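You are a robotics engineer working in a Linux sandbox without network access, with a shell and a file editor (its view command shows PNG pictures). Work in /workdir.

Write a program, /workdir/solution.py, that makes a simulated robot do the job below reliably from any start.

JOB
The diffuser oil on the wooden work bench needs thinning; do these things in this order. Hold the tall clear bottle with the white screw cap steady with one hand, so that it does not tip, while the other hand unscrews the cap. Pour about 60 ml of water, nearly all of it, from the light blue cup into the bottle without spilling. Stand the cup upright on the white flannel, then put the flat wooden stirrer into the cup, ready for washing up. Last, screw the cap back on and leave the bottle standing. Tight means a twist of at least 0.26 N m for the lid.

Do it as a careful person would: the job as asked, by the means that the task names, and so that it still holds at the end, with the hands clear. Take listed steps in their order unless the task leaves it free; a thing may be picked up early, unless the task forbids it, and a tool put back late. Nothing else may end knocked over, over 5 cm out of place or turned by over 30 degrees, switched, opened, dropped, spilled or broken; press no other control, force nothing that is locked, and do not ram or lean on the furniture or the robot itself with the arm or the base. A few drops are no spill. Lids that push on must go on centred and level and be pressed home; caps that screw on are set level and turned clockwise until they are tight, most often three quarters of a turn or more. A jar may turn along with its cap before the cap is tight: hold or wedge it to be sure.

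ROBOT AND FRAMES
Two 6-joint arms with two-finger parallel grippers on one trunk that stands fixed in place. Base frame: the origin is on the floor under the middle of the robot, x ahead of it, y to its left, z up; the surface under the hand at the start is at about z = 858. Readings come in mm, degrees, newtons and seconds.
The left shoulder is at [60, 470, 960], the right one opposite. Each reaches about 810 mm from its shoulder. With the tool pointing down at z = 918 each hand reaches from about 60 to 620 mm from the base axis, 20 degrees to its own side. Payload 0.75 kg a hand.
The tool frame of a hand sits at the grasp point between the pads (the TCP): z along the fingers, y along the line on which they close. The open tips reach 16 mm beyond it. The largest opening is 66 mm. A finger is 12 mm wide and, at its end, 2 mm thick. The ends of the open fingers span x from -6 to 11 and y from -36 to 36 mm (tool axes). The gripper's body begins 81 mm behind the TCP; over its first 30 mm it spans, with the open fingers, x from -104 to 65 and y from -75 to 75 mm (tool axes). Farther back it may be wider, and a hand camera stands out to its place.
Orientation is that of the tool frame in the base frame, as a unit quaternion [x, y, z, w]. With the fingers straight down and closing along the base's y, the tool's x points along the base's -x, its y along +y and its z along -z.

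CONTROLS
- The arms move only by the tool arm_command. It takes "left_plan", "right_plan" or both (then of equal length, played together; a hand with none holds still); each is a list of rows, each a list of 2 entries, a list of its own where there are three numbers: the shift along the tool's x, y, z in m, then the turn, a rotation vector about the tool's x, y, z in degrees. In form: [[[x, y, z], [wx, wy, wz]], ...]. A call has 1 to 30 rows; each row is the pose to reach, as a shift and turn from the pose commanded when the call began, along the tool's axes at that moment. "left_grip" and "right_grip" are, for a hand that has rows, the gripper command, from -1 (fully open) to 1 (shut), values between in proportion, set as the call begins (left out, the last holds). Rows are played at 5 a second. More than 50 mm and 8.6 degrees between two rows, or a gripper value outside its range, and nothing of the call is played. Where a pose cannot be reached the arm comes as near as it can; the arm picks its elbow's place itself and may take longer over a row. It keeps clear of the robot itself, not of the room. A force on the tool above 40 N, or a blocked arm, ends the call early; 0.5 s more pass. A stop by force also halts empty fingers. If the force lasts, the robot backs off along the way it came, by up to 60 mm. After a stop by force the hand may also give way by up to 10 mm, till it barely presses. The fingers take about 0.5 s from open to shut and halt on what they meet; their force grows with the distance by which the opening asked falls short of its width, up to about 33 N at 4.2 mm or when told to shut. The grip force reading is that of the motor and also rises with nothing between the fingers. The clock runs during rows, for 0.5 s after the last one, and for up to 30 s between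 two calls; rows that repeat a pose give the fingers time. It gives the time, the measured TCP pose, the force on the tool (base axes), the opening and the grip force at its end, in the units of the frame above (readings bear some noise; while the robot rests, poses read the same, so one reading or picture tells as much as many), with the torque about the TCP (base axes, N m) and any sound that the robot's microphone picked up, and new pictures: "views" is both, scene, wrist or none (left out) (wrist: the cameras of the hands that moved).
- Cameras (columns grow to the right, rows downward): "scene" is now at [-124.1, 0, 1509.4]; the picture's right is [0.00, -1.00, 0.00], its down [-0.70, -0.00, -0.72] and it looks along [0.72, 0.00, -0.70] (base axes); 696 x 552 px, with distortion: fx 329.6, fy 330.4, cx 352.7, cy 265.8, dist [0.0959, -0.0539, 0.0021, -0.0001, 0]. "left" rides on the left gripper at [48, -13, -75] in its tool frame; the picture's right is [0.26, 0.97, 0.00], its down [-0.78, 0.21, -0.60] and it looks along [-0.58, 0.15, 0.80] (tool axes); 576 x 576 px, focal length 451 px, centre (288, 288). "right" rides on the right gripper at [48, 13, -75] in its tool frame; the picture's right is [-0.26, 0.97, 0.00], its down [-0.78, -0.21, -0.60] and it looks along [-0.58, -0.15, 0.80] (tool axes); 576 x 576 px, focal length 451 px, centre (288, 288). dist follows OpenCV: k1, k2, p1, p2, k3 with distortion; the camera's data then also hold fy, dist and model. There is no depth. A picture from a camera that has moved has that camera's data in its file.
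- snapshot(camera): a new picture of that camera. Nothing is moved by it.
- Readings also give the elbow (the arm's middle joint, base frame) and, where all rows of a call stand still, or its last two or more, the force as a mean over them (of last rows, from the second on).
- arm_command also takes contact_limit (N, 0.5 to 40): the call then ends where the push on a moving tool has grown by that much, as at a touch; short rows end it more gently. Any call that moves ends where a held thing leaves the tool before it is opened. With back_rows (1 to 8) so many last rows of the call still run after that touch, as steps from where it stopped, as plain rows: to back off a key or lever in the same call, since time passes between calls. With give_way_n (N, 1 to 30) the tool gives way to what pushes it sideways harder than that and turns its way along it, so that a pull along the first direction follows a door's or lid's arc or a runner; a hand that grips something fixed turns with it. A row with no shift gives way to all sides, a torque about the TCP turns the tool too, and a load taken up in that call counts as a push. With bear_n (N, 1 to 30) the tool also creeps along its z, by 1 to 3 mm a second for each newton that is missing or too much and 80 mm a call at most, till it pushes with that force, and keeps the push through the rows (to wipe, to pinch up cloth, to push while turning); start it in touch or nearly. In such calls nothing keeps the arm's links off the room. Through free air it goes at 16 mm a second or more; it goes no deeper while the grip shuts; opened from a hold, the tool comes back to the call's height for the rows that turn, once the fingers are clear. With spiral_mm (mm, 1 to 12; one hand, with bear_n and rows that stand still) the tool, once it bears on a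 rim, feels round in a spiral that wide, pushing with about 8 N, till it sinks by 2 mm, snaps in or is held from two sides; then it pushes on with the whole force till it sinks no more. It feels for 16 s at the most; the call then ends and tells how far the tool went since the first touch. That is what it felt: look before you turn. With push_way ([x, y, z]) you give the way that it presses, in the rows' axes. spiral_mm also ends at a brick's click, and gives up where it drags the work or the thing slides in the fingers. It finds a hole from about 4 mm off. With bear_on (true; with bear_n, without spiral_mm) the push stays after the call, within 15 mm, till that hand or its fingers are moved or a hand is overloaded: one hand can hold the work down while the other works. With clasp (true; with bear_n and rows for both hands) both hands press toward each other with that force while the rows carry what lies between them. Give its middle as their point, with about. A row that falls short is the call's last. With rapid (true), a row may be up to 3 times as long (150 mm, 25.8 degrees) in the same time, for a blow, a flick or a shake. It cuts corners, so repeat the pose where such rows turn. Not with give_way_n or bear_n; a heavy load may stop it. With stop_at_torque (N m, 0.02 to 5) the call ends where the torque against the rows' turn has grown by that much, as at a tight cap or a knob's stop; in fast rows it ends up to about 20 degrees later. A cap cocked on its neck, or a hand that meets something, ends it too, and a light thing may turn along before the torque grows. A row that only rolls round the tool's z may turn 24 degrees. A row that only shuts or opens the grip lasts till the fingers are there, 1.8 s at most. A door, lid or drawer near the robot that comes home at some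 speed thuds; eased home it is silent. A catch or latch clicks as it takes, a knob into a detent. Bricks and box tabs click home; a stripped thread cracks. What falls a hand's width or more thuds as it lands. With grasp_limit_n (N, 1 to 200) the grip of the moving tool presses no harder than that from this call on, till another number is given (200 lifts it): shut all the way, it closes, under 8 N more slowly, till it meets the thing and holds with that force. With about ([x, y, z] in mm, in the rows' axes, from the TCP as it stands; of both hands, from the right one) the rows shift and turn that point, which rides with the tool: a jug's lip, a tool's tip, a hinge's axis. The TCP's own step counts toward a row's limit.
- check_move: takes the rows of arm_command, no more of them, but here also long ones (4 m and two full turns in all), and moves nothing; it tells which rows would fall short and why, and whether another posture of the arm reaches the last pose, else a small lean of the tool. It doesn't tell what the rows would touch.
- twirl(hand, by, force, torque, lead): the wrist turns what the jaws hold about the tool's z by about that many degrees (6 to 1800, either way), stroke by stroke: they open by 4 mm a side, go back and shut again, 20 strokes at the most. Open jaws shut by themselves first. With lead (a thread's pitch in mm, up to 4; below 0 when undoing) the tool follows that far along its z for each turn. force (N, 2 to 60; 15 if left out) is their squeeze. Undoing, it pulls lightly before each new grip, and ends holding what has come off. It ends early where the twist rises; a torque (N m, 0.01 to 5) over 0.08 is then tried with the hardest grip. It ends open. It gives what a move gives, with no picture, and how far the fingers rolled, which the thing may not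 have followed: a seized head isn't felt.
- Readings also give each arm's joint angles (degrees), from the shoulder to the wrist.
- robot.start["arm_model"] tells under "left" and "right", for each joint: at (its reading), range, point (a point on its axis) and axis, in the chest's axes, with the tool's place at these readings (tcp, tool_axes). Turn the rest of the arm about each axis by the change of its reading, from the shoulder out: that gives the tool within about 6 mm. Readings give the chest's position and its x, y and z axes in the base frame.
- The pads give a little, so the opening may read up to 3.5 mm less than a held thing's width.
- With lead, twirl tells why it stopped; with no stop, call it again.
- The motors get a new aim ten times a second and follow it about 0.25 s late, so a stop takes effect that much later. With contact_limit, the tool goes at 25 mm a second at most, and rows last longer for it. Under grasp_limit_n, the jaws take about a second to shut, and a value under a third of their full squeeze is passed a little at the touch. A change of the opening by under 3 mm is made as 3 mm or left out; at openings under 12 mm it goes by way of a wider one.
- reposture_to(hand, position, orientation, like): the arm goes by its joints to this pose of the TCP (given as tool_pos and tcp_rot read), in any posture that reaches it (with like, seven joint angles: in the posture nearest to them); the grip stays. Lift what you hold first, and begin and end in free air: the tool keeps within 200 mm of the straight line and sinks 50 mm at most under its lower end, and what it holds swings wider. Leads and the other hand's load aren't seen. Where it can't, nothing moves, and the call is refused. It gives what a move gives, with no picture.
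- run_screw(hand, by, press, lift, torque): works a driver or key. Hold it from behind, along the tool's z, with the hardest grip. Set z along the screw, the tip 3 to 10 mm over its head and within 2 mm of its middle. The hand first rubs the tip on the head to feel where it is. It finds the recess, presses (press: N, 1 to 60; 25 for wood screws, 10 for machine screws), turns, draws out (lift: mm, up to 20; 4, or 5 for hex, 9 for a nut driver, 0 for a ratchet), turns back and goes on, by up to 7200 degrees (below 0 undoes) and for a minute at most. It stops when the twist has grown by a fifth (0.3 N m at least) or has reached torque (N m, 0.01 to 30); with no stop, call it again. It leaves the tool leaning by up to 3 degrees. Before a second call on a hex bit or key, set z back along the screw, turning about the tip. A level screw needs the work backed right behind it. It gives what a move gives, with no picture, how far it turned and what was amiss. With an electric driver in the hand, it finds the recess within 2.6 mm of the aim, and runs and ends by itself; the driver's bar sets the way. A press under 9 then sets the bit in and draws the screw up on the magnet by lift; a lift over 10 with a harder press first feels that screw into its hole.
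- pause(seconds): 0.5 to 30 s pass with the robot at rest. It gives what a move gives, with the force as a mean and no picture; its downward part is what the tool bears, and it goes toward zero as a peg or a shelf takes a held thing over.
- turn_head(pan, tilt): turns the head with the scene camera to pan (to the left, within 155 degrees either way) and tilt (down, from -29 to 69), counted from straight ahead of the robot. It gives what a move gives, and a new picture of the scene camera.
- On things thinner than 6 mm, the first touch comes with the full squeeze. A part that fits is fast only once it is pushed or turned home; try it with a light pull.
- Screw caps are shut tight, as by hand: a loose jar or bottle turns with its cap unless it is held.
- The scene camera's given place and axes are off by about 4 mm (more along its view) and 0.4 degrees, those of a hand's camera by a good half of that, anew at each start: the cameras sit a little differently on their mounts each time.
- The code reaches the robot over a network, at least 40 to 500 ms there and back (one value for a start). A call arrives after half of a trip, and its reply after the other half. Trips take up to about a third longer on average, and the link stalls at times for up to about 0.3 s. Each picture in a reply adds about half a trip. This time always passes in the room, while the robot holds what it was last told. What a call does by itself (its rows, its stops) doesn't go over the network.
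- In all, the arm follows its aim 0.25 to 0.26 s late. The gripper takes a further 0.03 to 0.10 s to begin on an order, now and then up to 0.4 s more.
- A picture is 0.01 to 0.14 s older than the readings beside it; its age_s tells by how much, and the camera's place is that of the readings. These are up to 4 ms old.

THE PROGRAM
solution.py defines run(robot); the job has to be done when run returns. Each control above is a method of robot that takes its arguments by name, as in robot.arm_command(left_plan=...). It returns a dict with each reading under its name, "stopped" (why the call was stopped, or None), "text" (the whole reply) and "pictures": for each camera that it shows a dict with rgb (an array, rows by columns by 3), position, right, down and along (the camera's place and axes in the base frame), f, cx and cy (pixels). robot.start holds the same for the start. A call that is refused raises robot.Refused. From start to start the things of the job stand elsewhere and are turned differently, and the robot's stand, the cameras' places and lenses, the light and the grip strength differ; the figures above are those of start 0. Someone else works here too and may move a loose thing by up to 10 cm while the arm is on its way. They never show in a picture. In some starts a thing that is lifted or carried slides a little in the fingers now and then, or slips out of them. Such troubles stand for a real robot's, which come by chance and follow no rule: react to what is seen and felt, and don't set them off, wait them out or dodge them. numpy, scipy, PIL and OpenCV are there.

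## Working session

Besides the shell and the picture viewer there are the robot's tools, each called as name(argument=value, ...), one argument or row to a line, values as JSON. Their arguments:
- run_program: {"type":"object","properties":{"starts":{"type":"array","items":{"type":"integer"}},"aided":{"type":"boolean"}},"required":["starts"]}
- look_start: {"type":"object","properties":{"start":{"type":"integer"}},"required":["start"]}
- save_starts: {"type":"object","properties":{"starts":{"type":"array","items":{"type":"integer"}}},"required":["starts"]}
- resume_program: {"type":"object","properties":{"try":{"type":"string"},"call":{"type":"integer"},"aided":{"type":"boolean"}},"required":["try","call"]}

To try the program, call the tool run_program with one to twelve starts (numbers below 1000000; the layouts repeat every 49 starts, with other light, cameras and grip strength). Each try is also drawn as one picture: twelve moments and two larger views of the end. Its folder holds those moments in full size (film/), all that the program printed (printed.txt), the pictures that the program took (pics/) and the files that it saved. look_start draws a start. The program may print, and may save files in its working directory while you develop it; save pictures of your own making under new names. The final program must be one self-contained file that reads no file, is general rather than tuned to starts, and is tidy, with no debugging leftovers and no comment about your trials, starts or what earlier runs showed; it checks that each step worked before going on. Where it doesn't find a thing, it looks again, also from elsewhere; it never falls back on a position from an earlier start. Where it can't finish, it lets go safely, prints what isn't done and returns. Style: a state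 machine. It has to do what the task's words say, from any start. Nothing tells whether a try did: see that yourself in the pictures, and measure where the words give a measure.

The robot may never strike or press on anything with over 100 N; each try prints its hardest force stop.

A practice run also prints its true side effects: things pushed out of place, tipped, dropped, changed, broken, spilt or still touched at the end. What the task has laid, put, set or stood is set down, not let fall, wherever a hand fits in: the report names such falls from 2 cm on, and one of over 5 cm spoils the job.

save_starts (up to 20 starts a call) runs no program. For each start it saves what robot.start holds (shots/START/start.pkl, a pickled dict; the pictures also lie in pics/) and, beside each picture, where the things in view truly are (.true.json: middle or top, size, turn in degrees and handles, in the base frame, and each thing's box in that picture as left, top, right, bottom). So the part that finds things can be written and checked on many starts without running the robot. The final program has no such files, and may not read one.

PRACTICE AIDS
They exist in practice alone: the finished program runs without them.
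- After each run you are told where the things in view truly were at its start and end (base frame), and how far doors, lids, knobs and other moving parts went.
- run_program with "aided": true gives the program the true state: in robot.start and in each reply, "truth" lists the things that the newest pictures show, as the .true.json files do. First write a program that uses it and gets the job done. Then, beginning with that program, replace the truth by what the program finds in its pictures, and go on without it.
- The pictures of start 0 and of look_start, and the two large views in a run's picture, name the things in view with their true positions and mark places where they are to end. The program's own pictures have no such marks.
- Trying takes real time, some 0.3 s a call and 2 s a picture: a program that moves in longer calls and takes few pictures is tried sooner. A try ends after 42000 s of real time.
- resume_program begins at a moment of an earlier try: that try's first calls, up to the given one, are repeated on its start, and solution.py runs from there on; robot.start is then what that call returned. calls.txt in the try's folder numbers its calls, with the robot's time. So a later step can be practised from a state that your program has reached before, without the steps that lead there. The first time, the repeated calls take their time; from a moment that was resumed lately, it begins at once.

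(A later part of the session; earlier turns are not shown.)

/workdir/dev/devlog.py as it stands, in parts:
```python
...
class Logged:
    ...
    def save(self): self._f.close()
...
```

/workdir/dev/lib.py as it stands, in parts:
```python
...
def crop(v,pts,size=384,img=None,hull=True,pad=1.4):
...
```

View /workdir/m.png

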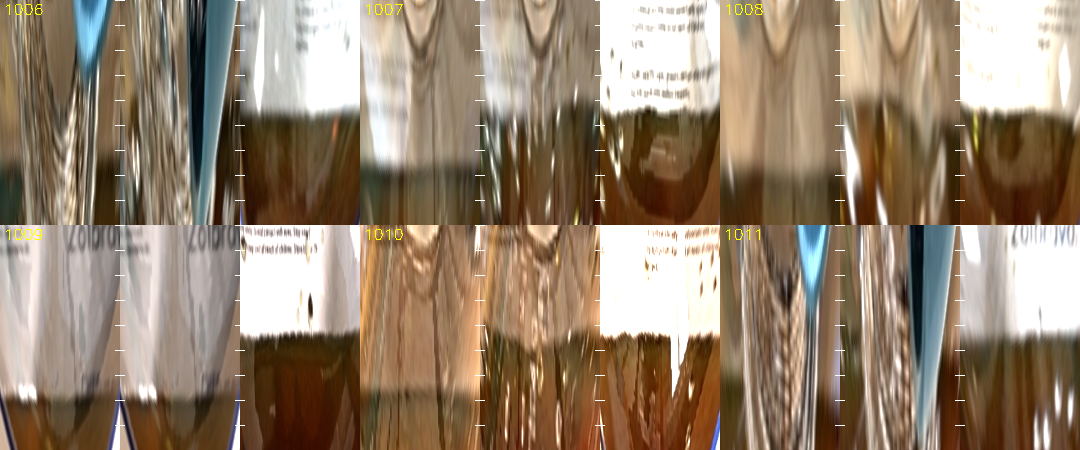

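View /workdir/m2.png

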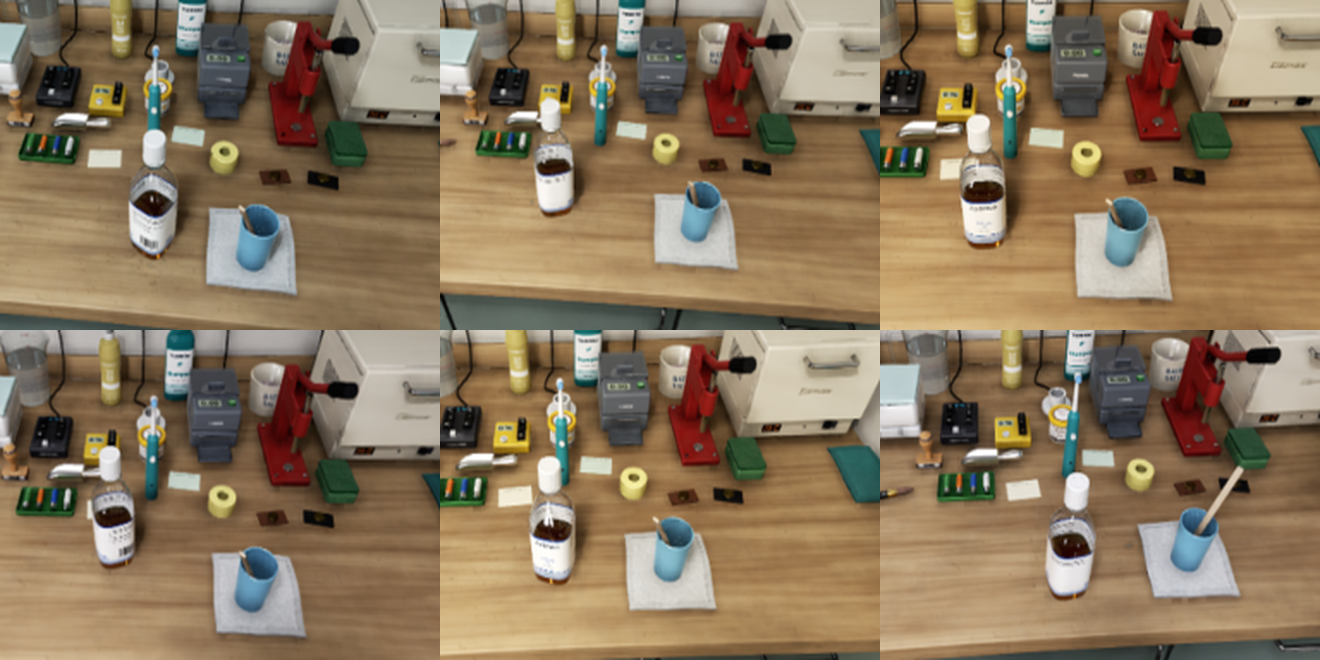

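View /workdir/m3.png

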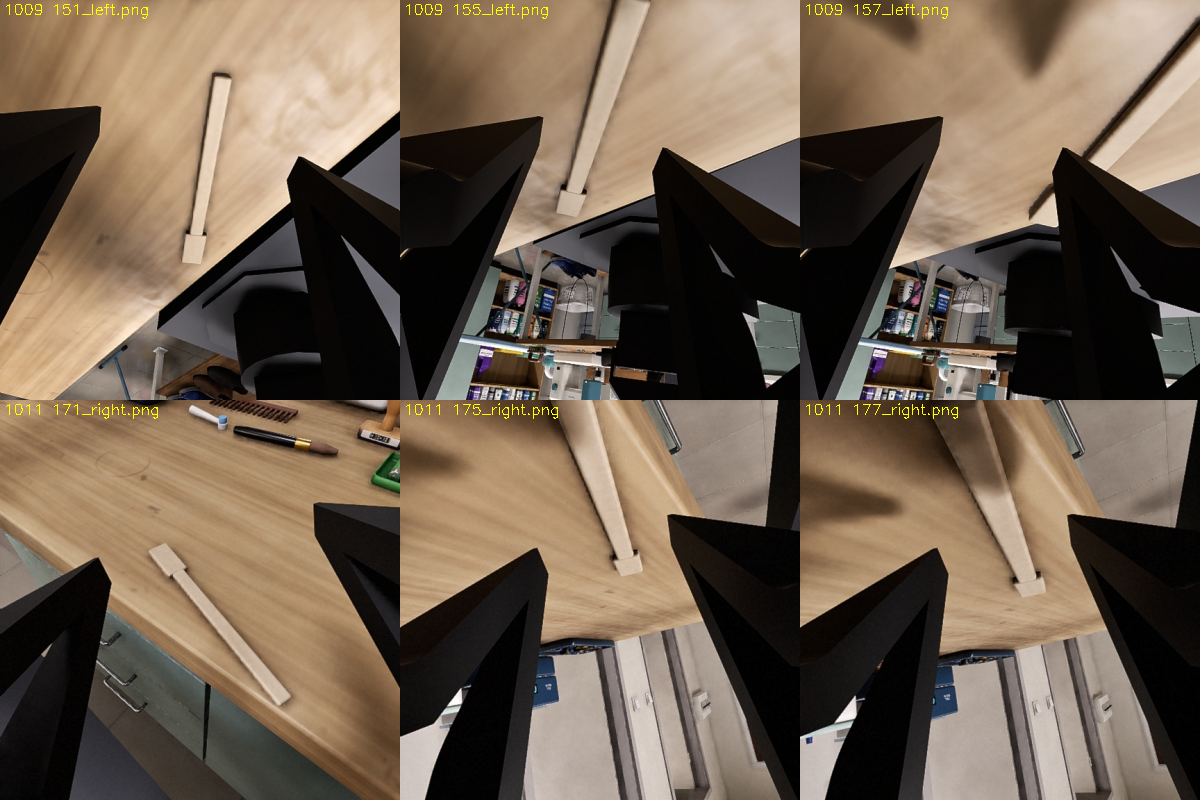

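run_program(
  starts=[1029,1030,1031,1032,1033,1034,1035,1036],
)

```text
start 1029: the program ran to its end; ended at 667 s after 268 calls; force stops 0; side effects: none; picture: runs/045_start1029/film.png
truly, at the start (base frame, mm): diffuser oil bottle middle [488.0, 181.0, 971.0], turned -166.0 degrees; soaking beaker middle [410.0, 404.0, 908.0], turned -110.0 degrees; face flannel middle [435.0, -187.0, 868.0], its own corners [[351.0, -110.0, 868.0], [358.0, -267.0, 868.0], [515.0, -262.0, 868.0], [508.0, -105.0, 868.0]], 100% lying open; wooden stirrer middle [295.0, 185.0, 868.0], turned 111.0 degrees; lid middle [488.0, 181.0, 1066.0], turned -166.0 degrees; make-up brush middle [573.0, 460.0, 872.0], turned -74.0 degrees; spare brush head middle [559.0, 584.0, 872.0], turned -96.0 degrees; stud press lever middle [680.0, -296.0, 1092.0], turned to -0.0 degrees (shut 0.0, open 32.0); rechargeable battery middle [600.0, 313.0, 876.0], turned -86.0 degrees
truly, at the end (base frame, mm): diffuser oil bottle middle [467.0, 67.0, 971.0], turned 155.0 degrees; soaking beaker middle [434.0, -168.0, 913.0], turned 161.0 degrees; face flannel middle [435.0, -187.0, 868.0], its own corners [[351.0, -110.0, 868.0], [358.0, -267.0, 868.0], [515.0, -262.0, 868.0], [508.0, -105.0, 868.0]], 100% lying open; wooden stirrer middle [412.0, -154.0, 953.0], turned -32.0 degrees; make-up brush middle [573.0, 460.0, 872.0], turned -74.0 degrees; stud press lever middle [680.0, -296.0, 1092.0], turned to -0.0 degrees (shut 0.0, open 32.0); spare brush head middle [559.0, 584.0, 872.0], turned -96.0 degrees
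truly, parts that move: stud press lever turns from 0 (shut) to 32 (open) degrees: -0 at the start, -0 to -0 on the way, -0 at the end; stud press ram slides from 0 (shut) to 37 (open) mm: 0 at the start, 0 to 0 on the way, 0 at the end; hot towel cabinet door turns from 0 (shut) to 88 (open) degrees: 0 at the start, 0 to 0 on the way, 0 at the end; electric toothbrush power button slides from 0 (shut) to 3 (open) mm: -0 at the start, -0 to -0 on the way, -0 at the end; battery tester test button slides from 0 (shut) to 3 (open) mm: -0 at the start, -0 to -0 on the way, -0 at the end; label printer print button slides from 0 (shut) to 3 (open) mm: -0 at the start, -0 to -0 on the way, -0 at the end; battery charger switch slides from 0 (shut) to 14 (open) mm: 0 at the start, 0 to 0 on the way, 0 at the end; right bench unit top drawer slides from 0 (shut) to 504 (open) mm: 0 at the start, 0 to 0 on the way, 0 at the end

start 1030: the program ran to its end; ended at 523 s after 239 calls; force stops 0; side effects: none; picture: runs/045_start1030/film.png
truly, at the start (base frame, mm): diffuser oil bottle middle [474.0, 112.0, 960.0], turned 35.0 degrees; soaking beaker middle [382.0, 349.0, 896.0], turned 147.0 degrees; face flannel middle [471.0, -165.0, 857.0], its own corners [[384.0, -91.0, 857.0], [397.0, -248.0, 857.0], [553.0, -238.0, 857.0], [541.0, -81.0, 857.0]], 100% lying open; wooden stirrer middle [343.0, 144.0, 857.0], turned -80.0 degrees; lid middle [474.0, 112.0, 1055.0], turned 35.0 degrees; make-up brush middle [587.0, 486.0, 861.0], turned -72.0 degrees; spare brush head middle [568.0, 610.0, 861.0], turned -94.0 degrees
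truly, at the end (base frame, mm): diffuser oil bottle middle [466.0, 110.0, 960.0], turned 10.0 degrees; soaking beaker middle [458.0, -150.0, 901.0], turned 61.0 degrees; face flannel middle [471.0, -165.0, 857.0], its own corners [[384.0, -91.0, 857.0], [397.0, -248.0, 857.0], [553.0, -238.0, 857.0], [541.0, -81.0, 857.0]], 100% lying open; wooden stirrer middle [436.0, -138.0, 942.0], turned -29.0 degrees; lid middle [466.0, 110.0, 1055.0], turned 107.0 degrees
truly, parts that move: stud press lever turns from 0 (shut) to 32 (open) degrees: -0 at the start, -0 to -0 on the way, -0 at the end; stud press ram slides from 0 (shut) to 37 (open) mm: 0 at the start, 0 to 0 on the way, 0 at the end; hot towel cabinet door turns from 0 (shut) to 88 (open) degrees: 0 at the start, 0 to 0 on the way, 0 at the end; electric toothbrush power button slides from 0 (shut) to 3 (open) mm: -0 at the start, -0 to -0 on the way, -0 at the end; battery tester test button slides from 0 (shut) to 3 (open) mm: -0 at the start, -0 to -0 on the way, -0 at the end; battery charger switch slides from 0 (shut) to 14 (open) mm: 0 at the start, 0 to 0 on the way, 0 at the end; right bench unit top drawer slides from 0 (shut) to 504 (open) mm: 0 at the start, 0 to 0 on the way, 0 at the end

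start 1031: the program ran to its end; ended at 622 s after 282 calls; force stops 0; side effects: none; picture: runs/045_start1031/film.png
truly, at the start (base frame, mm): diffuser oil bottle middle [450.0, 41.0, 972.0], turned 20.0 degrees; soaking beaker middle [505.0, 381.0, 908.0], turned 176.0 degrees; face flannel middle [463.0, -142.0, 869.0], its own corners [[376.0, -68.0, 869.0], [389.0, -225.0, 869.0], [546.0, -215.0, 869.0], [532.0, -58.0, 868.0]], 100% lying open; wooden stirrer middle [354.0, 325.0, 868.0], turned -169.0 degrees; make-up brush middle [576.0, 509.0, 873.0], turned -71.0 degrees; spare brush head middle [556.0, 633.0, 873.0], turned -93.0 degrees; rechargeable battery middle [608.0, 364.0, 877.0], turned -83.0 degrees; rechargeable battery middle [611.0, 336.0, 877.0], turned -83.0 degrees
truly, at the end (base frame, mm): diffuser oil bottle middle [448.0, 39.0, 972.0], turned -2.0 degrees; soaking beaker middle [442.0, -145.0, 913.0], turned 119.0 degrees; face flannel middle [463.0, -142.0, 869.0], its own corners [[376.0, -68.0, 869.0], [389.0, -225.0, 869.0], [546.0, -215.0, 869.0], [532.0, -58.0, 868.0]], 100% lying open; wooden stirrer middle [421.0, -132.0, 954.0], turned -32.0 degrees; make-up brush middle [576.0, 509.0, 873.0], turned -71.0 degrees
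truly, parts that move: stud press lever turns from 0 (shut) to 32 (open) degrees: -0 at the start, -0 to -0 on the way, -0 at the end; hot towel cabinet door turns from 0 (shut) to 88 (open) degrees: 0 at the start, 0 to 0 on the way, 0 at the end; stud press ram slides from 0 (shut) to 37 (open) mm: 0 at the start, 0 to 0 on the way, 0 at the end; electric toothbrush power button slides from 0 (shut) to 3 (open) mm: -0 at the start, -0 to -0 on the way, -0 at the end; battery tester test button slides from 0 (shut) to 3 (open) mm: -0 at the start, -0 to -0 on the way, -0 at the end; battery charger switch slides from 0 (shut) to 14 (open) mm: 0 at the start, 0 to 0 on the way, 0 at the end; label printer print button slides from 0 (shut) to 3 (open) mm: -0 at the start, -0 to -0 on the way, -0 at the end; right bench unit top drawer slides from 0 (shut) to 504 (open) mm: 0 at the start, 0 to 0 on the way, 0 at the end

start 1032: the program ran to its end; ended at 591 s after 267 calls; force stops 0; side effects: none; picture: runs/045_start1032/film.png
truly, at the start (base frame, mm): diffuser oil bottle middle [525.0, -37.0, 973.0], turned -173.0 degrees; soaking beaker middle [421.0, 330.0, 910.0], turned -129.0 degrees; face flannel middle [422.0, -234.0, 870.0], its own corners [[352.0, -144.0, 870.0], [332.0, -300.0, 870.0], [488.0, -322.0, 870.0], [508.0, -166.0, 870.0]], 100% lying open; wooden stirrer middle [399.0, 84.0, 870.0], turned 33.0 degrees; stud press lever middle [645.0, -384.0, 1094.0], turned to -0.0 degrees (shut 0.0, open 32.0); leather tab middle [577.0, -418.0, 871.0], turned -108.0 degrees; leather tab middle [587.0, -318.0, 871.0], turned -88.0 degrees
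truly, at the end (base frame, mm): diffuser oil bottle middle [518.0, -42.0, 973.0], turned 147.0 degrees; soaking beaker middle [422.0, -235.0, 915.0], turned 102.0 degrees; face flannel middle [422.0, -234.0, 870.0], its own corners [[352.0, -144.0, 870.0], [332.0, -300.0, 870.0], [488.0, -322.0, 870.0], [508.0, -166.0, 870.0]], 100% lying open; wooden stirrer middle [438.0, -254.0, 955.0], turned 131.0 degrees; stud press lever middle [645.0, -384.0, 1094.0], turned to -0.0 degrees (shut 0.0, open 32.0); leather tab middle [577.0, -418.0, 871.0], turned -108.0 degrees
truly, parts that move: stud press lever turns from 0 (shut) to 32 (open) degrees: -0 at the start, -0 to -0 on the way, -0 at the end; stud press ram slides from 0 (shut) to 37 (open) mm: 0 at the start, 0 to 0 on the way, 0 at the end; hot towel cabinet door turns from 0 (shut) to 88 (open) degrees: 0 at the start, 0 to 0 on the way, 0 at the end; electric toothbrush power button slides from 0 (shut) to 3 (open) mm: -0 at the start, -0 to -0 on the way, -0 at the end; battery tester test button slides from 0 (shut) to 3 (open) mm: -0 at the start, -0 to -0 on the way, -0 at the end; bench cupboard door turns from 0 (shut) to 100 (open) degrees: 0 at the start, 0 to 0 on the way, 0 at the end; label printer print button slides from 0 (shut) to 3 (open) mm: -0 at the start, -0 to -0 on the way, -0 at the end

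start 1033: the program ran to its end; ended at 504 s after 238 calls; force stops 0; side effects: none; picture: runs/045_start1033/film.png
truly, at the start (base frame, mm): diffuser oil bottle middle [461.0, 115.0, 969.0], turned 58.0 degrees; soaking beaker middle [403.0, 487.0, 905.0], turned 9.0 degrees; face flannel middle [355.0, -95.0, 866.0], its own corners [[280.0, -9.0, 866.0], [269.0, -166.0, 866.0], [426.0, -179.0, 866.0], [436.0, -22.0, 866.0]], 100% lying open; wooden stirrer middle [413.0, 269.0, 866.0], turned -138.0 degrees; stud press lever middle [586.0, -231.0, 1090.0], turned to -0.0 degrees (shut 0.0, open 32.0); make-up brush middle [564.0, 532.0, 870.0], turned -80.0 degrees; lid middle [461.0, 115.0, 1064.0], turned 58.0 degrees; rechargeable battery middle [574.0, 384.0, 874.0], turned -92.0 degrees; face flannel middle [558.0, -590.0, 866.0], its own corners [[481.0, -533.0, 866.0], [476.0, -631.0, 866.0], [634.0, -644.0, 866.0], [638.0, -546.0, 866.0]], 100% lying open; hot towel cabinet door middle [673.0, -479.0, 994.0], turned to 0.0 degrees (shut 0.0, open 88.0); rechargeable battery middle [573.0, 356.0, 874.0], turned -92.0 degrees; battery tray middle [572.0, 340.0, 869.0], turned -92.0 degrees; rechargeable battery middle [572.0, 324.0, 874.0], turned -92.0 degrees; leather tab middle [521.0, -268.0, 867.0], turned -104.0 degrees; rechargeable battery middle [571.0, 294.0, 874.0], turned -92.0 degrees; spare brush head middle [563.0, 658.0, 870.0], turned -102.0 degrees
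truly, at the end (base frame, mm): diffuser oil bottle middle [461.0, 113.0, 969.0], turned 30.0 degrees; soaking beaker middle [355.0, -96.0, 910.0], turned -86.0 degrees; face flannel middle [355.0, -95.0, 866.0], its own corners [[280.0, -9.0, 866.0], [269.0, -166.0, 866.0], [426.0, -179.0, 866.0], [436.0, -22.0, 866.0]], 100% lying open; wooden stirrer middle [357.0, -121.0, 951.0], turned 95.0 degrees; stud press lever middle [586.0, -231.0, 1090.0], turned to -0.0 degrees (shut 0.0, open 32.0); lid middle [461.0, 113.0, 1064.0], turned -111.0 degrees; hot towel cabinet door middle [673.0, -479.0, 994.0], turned to 0.0 degrees (shut 0.0, open 88.0); make-up brush middle [564.0, 532.0, 870.0], turned -80.0 degrees
truly, parts that move: stud press lever turns from 0 (shut) to 32 (open) degrees: -0 at the start, -0 to -0 on the way, -0 at the end; hot towel cabinet door turns from 0 (shut) to 88 (open) degrees: 0 at the start, 0 to 0 on the way, 0 at the end; stud press ram slides from 0 (shut) to 37 (open) mm: 0 at the start, 0 to 0 on the way, 0 at the end; hot towel cabinet switch slides from 0 (shut) to 14 (open) mm: 0 at the start, 0 to 0 on the way, 0 at the end; electric toothbrush power button slides from 0 (shut) to 3 (open) mm: -0 at the start, -0 to -0 on the way, -0 at the end; battery tester test button slides from 0 (shut) to 3 (open) mm: -0 at the start, -0 to -0 on the way, -0 at the end; label printer print button slides from 0 (shut) to 3 (open) mm: -0 at the start, -0 to -0 on the way, -0 at the end; label printer roll cover turns from 0 (shut) to 100 (open) degrees: -0 at the start, -0 to -0 on the way, -0 at the end

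start 1034: the program ran to its end; ended at 518 s after 247 calls; force stops 0; side effects: none; picture: runs/045_start1034/film.png
truly, at the start (base frame, mm): diffuser oil bottle middle [371.0, 190.0, 967.0], turned 6.0 degrees; soaking beaker middle [455.0, 384.0, 903.0], turned -44.0 degrees; face flannel middle [366.0, -175.0, 863.0], its own corners [[288.0, -92.0, 863.0], [283.0, -249.0, 863.0], [440.0, -257.0, 863.0], [445.0, -99.0, 863.0]], 100% lying open; wooden stirrer middle [304.0, 262.0, 863.0], turned -90.0 degrees; lid middle [371.0, 190.0, 1062.0], turned 6.0 degrees; stud press lever middle [602.0, -303.0, 1088.0], turned to -0.0 degrees (shut 0.0, open 32.0); make-up brush middle [554.0, 459.0, 867.0], turned -78.0 degrees; spare brush head middle [549.0, 584.0, 867.0], turned -100.0 degrees; leather tab middle [538.0, -343.0, 865.0], turned -102.0 degrees; rechargeable battery middle [569.0, 311.0, 871.0], turned -90.0 degrees; sponge middle [627.0, -403.0, 876.0]; hot towel cabinet door middle [697.0, -549.0, 991.0], turned to 0.0 degrees (shut 0.0, open 88.0); leather tab middle [538.0, -243.0, 865.0], turned -82.0 degrees; stud press ram middle [668.0, -304.0, 977.0], slid to 0.0 (shut 0.0, open 37.0); battery tray middle [569.0, 267.0, 866.0], turned -90.0 degrees
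truly, at the end (base frame, mm): diffuser oil bottle middle [368.0, 188.0, 967.0], turned -31.0 degrees; soaking beaker middle [368.0, -177.0, 908.0], turned -48.0 degrees; face flannel middle [366.0, -175.0, 863.0], its own corners [[288.0, -92.0, 863.0], [283.0, -249.0, 863.0], [440.0, -257.0, 863.0], [445.0, -99.0, 863.0]], 100% lying open; wooden stirrer middle [351.0, -159.0, 948.0], turned -46.0 degrees; lid middle [368.0, 188.0, 1062.0], turned -42.0 degrees; stud press lever middle [602.0, -303.0, 1088.0], turned to -0.0 degrees (shut 0.0, open 32.0); make-up brush middle [554.0, 459.0, 867.0], turned -78.0 degrees; spare brush head middle [549.0, 584.0, 867.0], turned -100.0 degrees
truly, parts that move: stud press lever turns from 0 (shut) to 32 (open) degrees: -0 at the start, -0 to -0 on the way, -0 at the end; hot towel cabinet door turns from 0 (shut) to 88 (open) degrees: 0 at the start, 0 to 0 on the way, 0 at the end; stud press ram slides from 0 (shut) to 37 (open) mm: 0 at the start, 0 to 0 on the way, 0 at the end; hot towel cabinet switch slides from 0 (shut) to 14 (open) mm: 0 at the start, 0 to 0 on the way, 0 at the end; electric toothbrush power button slides from 0 (shut) to 3 (open) mm: -0 at the start, -0 to -0 on the way, -0 at the end; label printer print button slides from 0 (shut) to 3 (open) mm: -0 at the start, -0 to -0 on the way, -0 at the end; battery tester test button slides from 0 (shut) to 3 (open) mm: -0 at the start, -0 to -0 on the way, -0 at the end; battery charger switch slides from 0 (shut) to 14 (open) mm: 0 at the start, 0 to 0 on the way, 0 at the end

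start 1035: the program ran to its end; ended at 598 s after 270 calls; force stops 0; side effects: none; picture: runs/045_start1035/film.png
truly, at the start (base frame, mm): diffuser oil bottle middle [537.0, 67.0, 964.0], turned 136.0 degrees; soaking beaker middle [375.0, 297.0, 900.0], turned -31.0 degrees; face flannel middle [484.0, -170.0, 861.0], its own corners [[396.0, -97.0, 861.0], [410.0, -254.0, 861.0], [567.0, -242.0, 861.0], [553.0, -85.0, 861.0]], 100% lying open; wooden stirrer middle [364.0, 151.0, 861.0], turned 56.0 degrees; make-up brush middle [593.0, 482.0, 865.0], turned -71.0 degrees; spare brush head middle [573.0, 605.0, 865.0], turned -93.0 degrees
truly, at the end (base frame, mm): diffuser oil bottle middle [534.0, 68.0, 964.0], turned 126.0 degrees; soaking beaker middle [480.0, -168.0, 905.0], turned -102.0 degrees; face flannel middle [484.0, -170.0, 861.0], its own corners [[396.0, -97.0, 861.0], [410.0, -254.0, 861.0], [567.0, -242.0, 861.0], [553.0, -85.0, 861.0]], 100% lying open; wooden stirrer middle [459.0, -153.0, 946.0], turned -34.0 degrees
truly, parts that move: stud press lever turns from 0 (shut) to 32 (open) degrees: -0 at the start, -0 to -0 on the way, -0 at the end; stud press ram slides from 0 (shut) to 37 (open) mm: 0 at the start, 0 to 0 on the way, 0 at the end; electric toothbrush power button slides from 0 (shut) to 3 (open) mm: -0 at the start, -0 to -0 on the way, -0 at the end; battery tester test button slides from 0 (shut) to 3 (open) mm: -0 at the start, -0 to -0 on the way, -0 at the end; battery charger switch slides from 0 (shut) to 14 (open) mm: 0 at the start, 0 to 0 on the way, 0 at the end; right bench unit top drawer slides from 0 (shut) to 504 (open) mm: 0 at the start, 0 to 0 on the way, 0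 at the end; bench cupboard door turns from 0 (shut) to 100 (open) degrees: 0 at the start, 0 to 0 on the way, 0 at the end; hot towel cabinet door turns from 0 (shut) to 88 (open) degrees: 0 at the start, 0 to 0 on the way, 0 at the end

start 1036: the program ran to its end; ended at 571 s after 265 calls; force stops 0; side effects: none; picture: runs/045_start1036/film.png
truly, at the start (base frame, mm): diffuser oil bottle middle [362.0, 46.0, 971.0], turned -58.0 degrees; soaking beaker middle [435.0, 410.0, 907.0], turned -51.0 degrees; face flannel middle [420.0, -196.0, 867.0], its own corners [[340.0, -114.0, 867.0], [338.0, -272.0, 867.0], [495.0, -276.0, 867.0], [497.0, -118.0, 867.0]], 100% lying open; wooden stirrer middle [466.0, 249.0, 867.0], turned -17.0 degrees; stud press lever middle [658.0, -319.0, 1092.0], turned to -0.0 degrees (shut 0.0, open 32.0); make-up brush middle [592.0, 442.0, 871.0], turned -77.0 degrees; spare brush head middle [585.0, 567.0, 872.0], turned -99.0 degrees; leather tab middle [595.0, -360.0, 869.0], turned -101.0 degrees; lid middle [362.0, 46.0, 1066.0], turned -58.0 degrees
truly, at the end (base frame, mm): diffuser oil bottle middle [355.0, 44.0, 971.0], turned -81.0 degrees; soaking beaker middle [416.0, -199.0, 912.0], turned 155.0 degrees; face flannel middle [420.0, -196.0, 867.0], its own corners [[340.0, -114.0, 867.0], [338.0, -272.0, 867.0], [495.0, -276.0, 867.0], [497.0, -119.0, 867.0]], 100% lying open; wooden stirrer middle [393.0, -189.0, 953.0], turned -23.0 degrees; stud press lever middle [658.0, -319.0, 1092.0], turned to -0.0 degrees (shut 0.0, open 32.0)
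truly, parts that move: stud press lever turns from 0 (shut) to 32 (open) degrees: -0 at the start, -0 to -0 on the way, -0 at the end; stud press ram slides from 0 (shut) to 37 (open) mm: 0 at the start, 0 to 0 on the way, 0 at the end; hot towel cabinet door turns from 0 (shut) to 88 (open) degrees: 0 at the start, 0 to 0 on the way, 0 at the end; electric toothbrush power button slides from 0 (shut) to 3 (open) mm: -0 at the start, -0 to -0 on the way, -0 at the end; battery tester test button slides from 0 (shut) to 3 (open) mm: -0 at the start, -0 to -0 on the way, -0 at the end; label printer print button slides from 0 (shut) to 3 (open) mm: -0 at the start, -0 to -0 on the way, -0 at the end; left bench unit top drawer slides from 0 (shut) to 504 (open) mm: 0 at the start, 0 to 0 on the way, 0 at the end; right bench unit top drawer slides from 0 (shut) to 504 (open) mm: 0 at the start, 0 to 0 on the way, 0 at the end
```

```bash
cd /workdir/dev; cat > t43.py <<'EOF'
import glob,sys,numpy as np
from PIL import Image
ims=[]
for s in sys.argv[1:]:
    im=Image.open(glob.glob(f'/workdir/runs/{s}/film/11_*')[0]).convert('RGB'); w,h=im.size
    ims.append(np.asarray(im.crop((int(w*.35),int(h*.22),int(w*.75),int(h*.62))).resize((320,230),Image.LANCZOS)))
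ims+=[0*ims[0]]*(-len(ims)%4)
Image.fromarray(np.vstack([np.hstack(ims[i:i+4]) for i in range(0,len(ims),4)])).save('/workdir/m2.png')
EOF
R=$(cd ../runs; ls -d 045*); python t41.py $R; python t43.py $R
```

```text
(no output)
```

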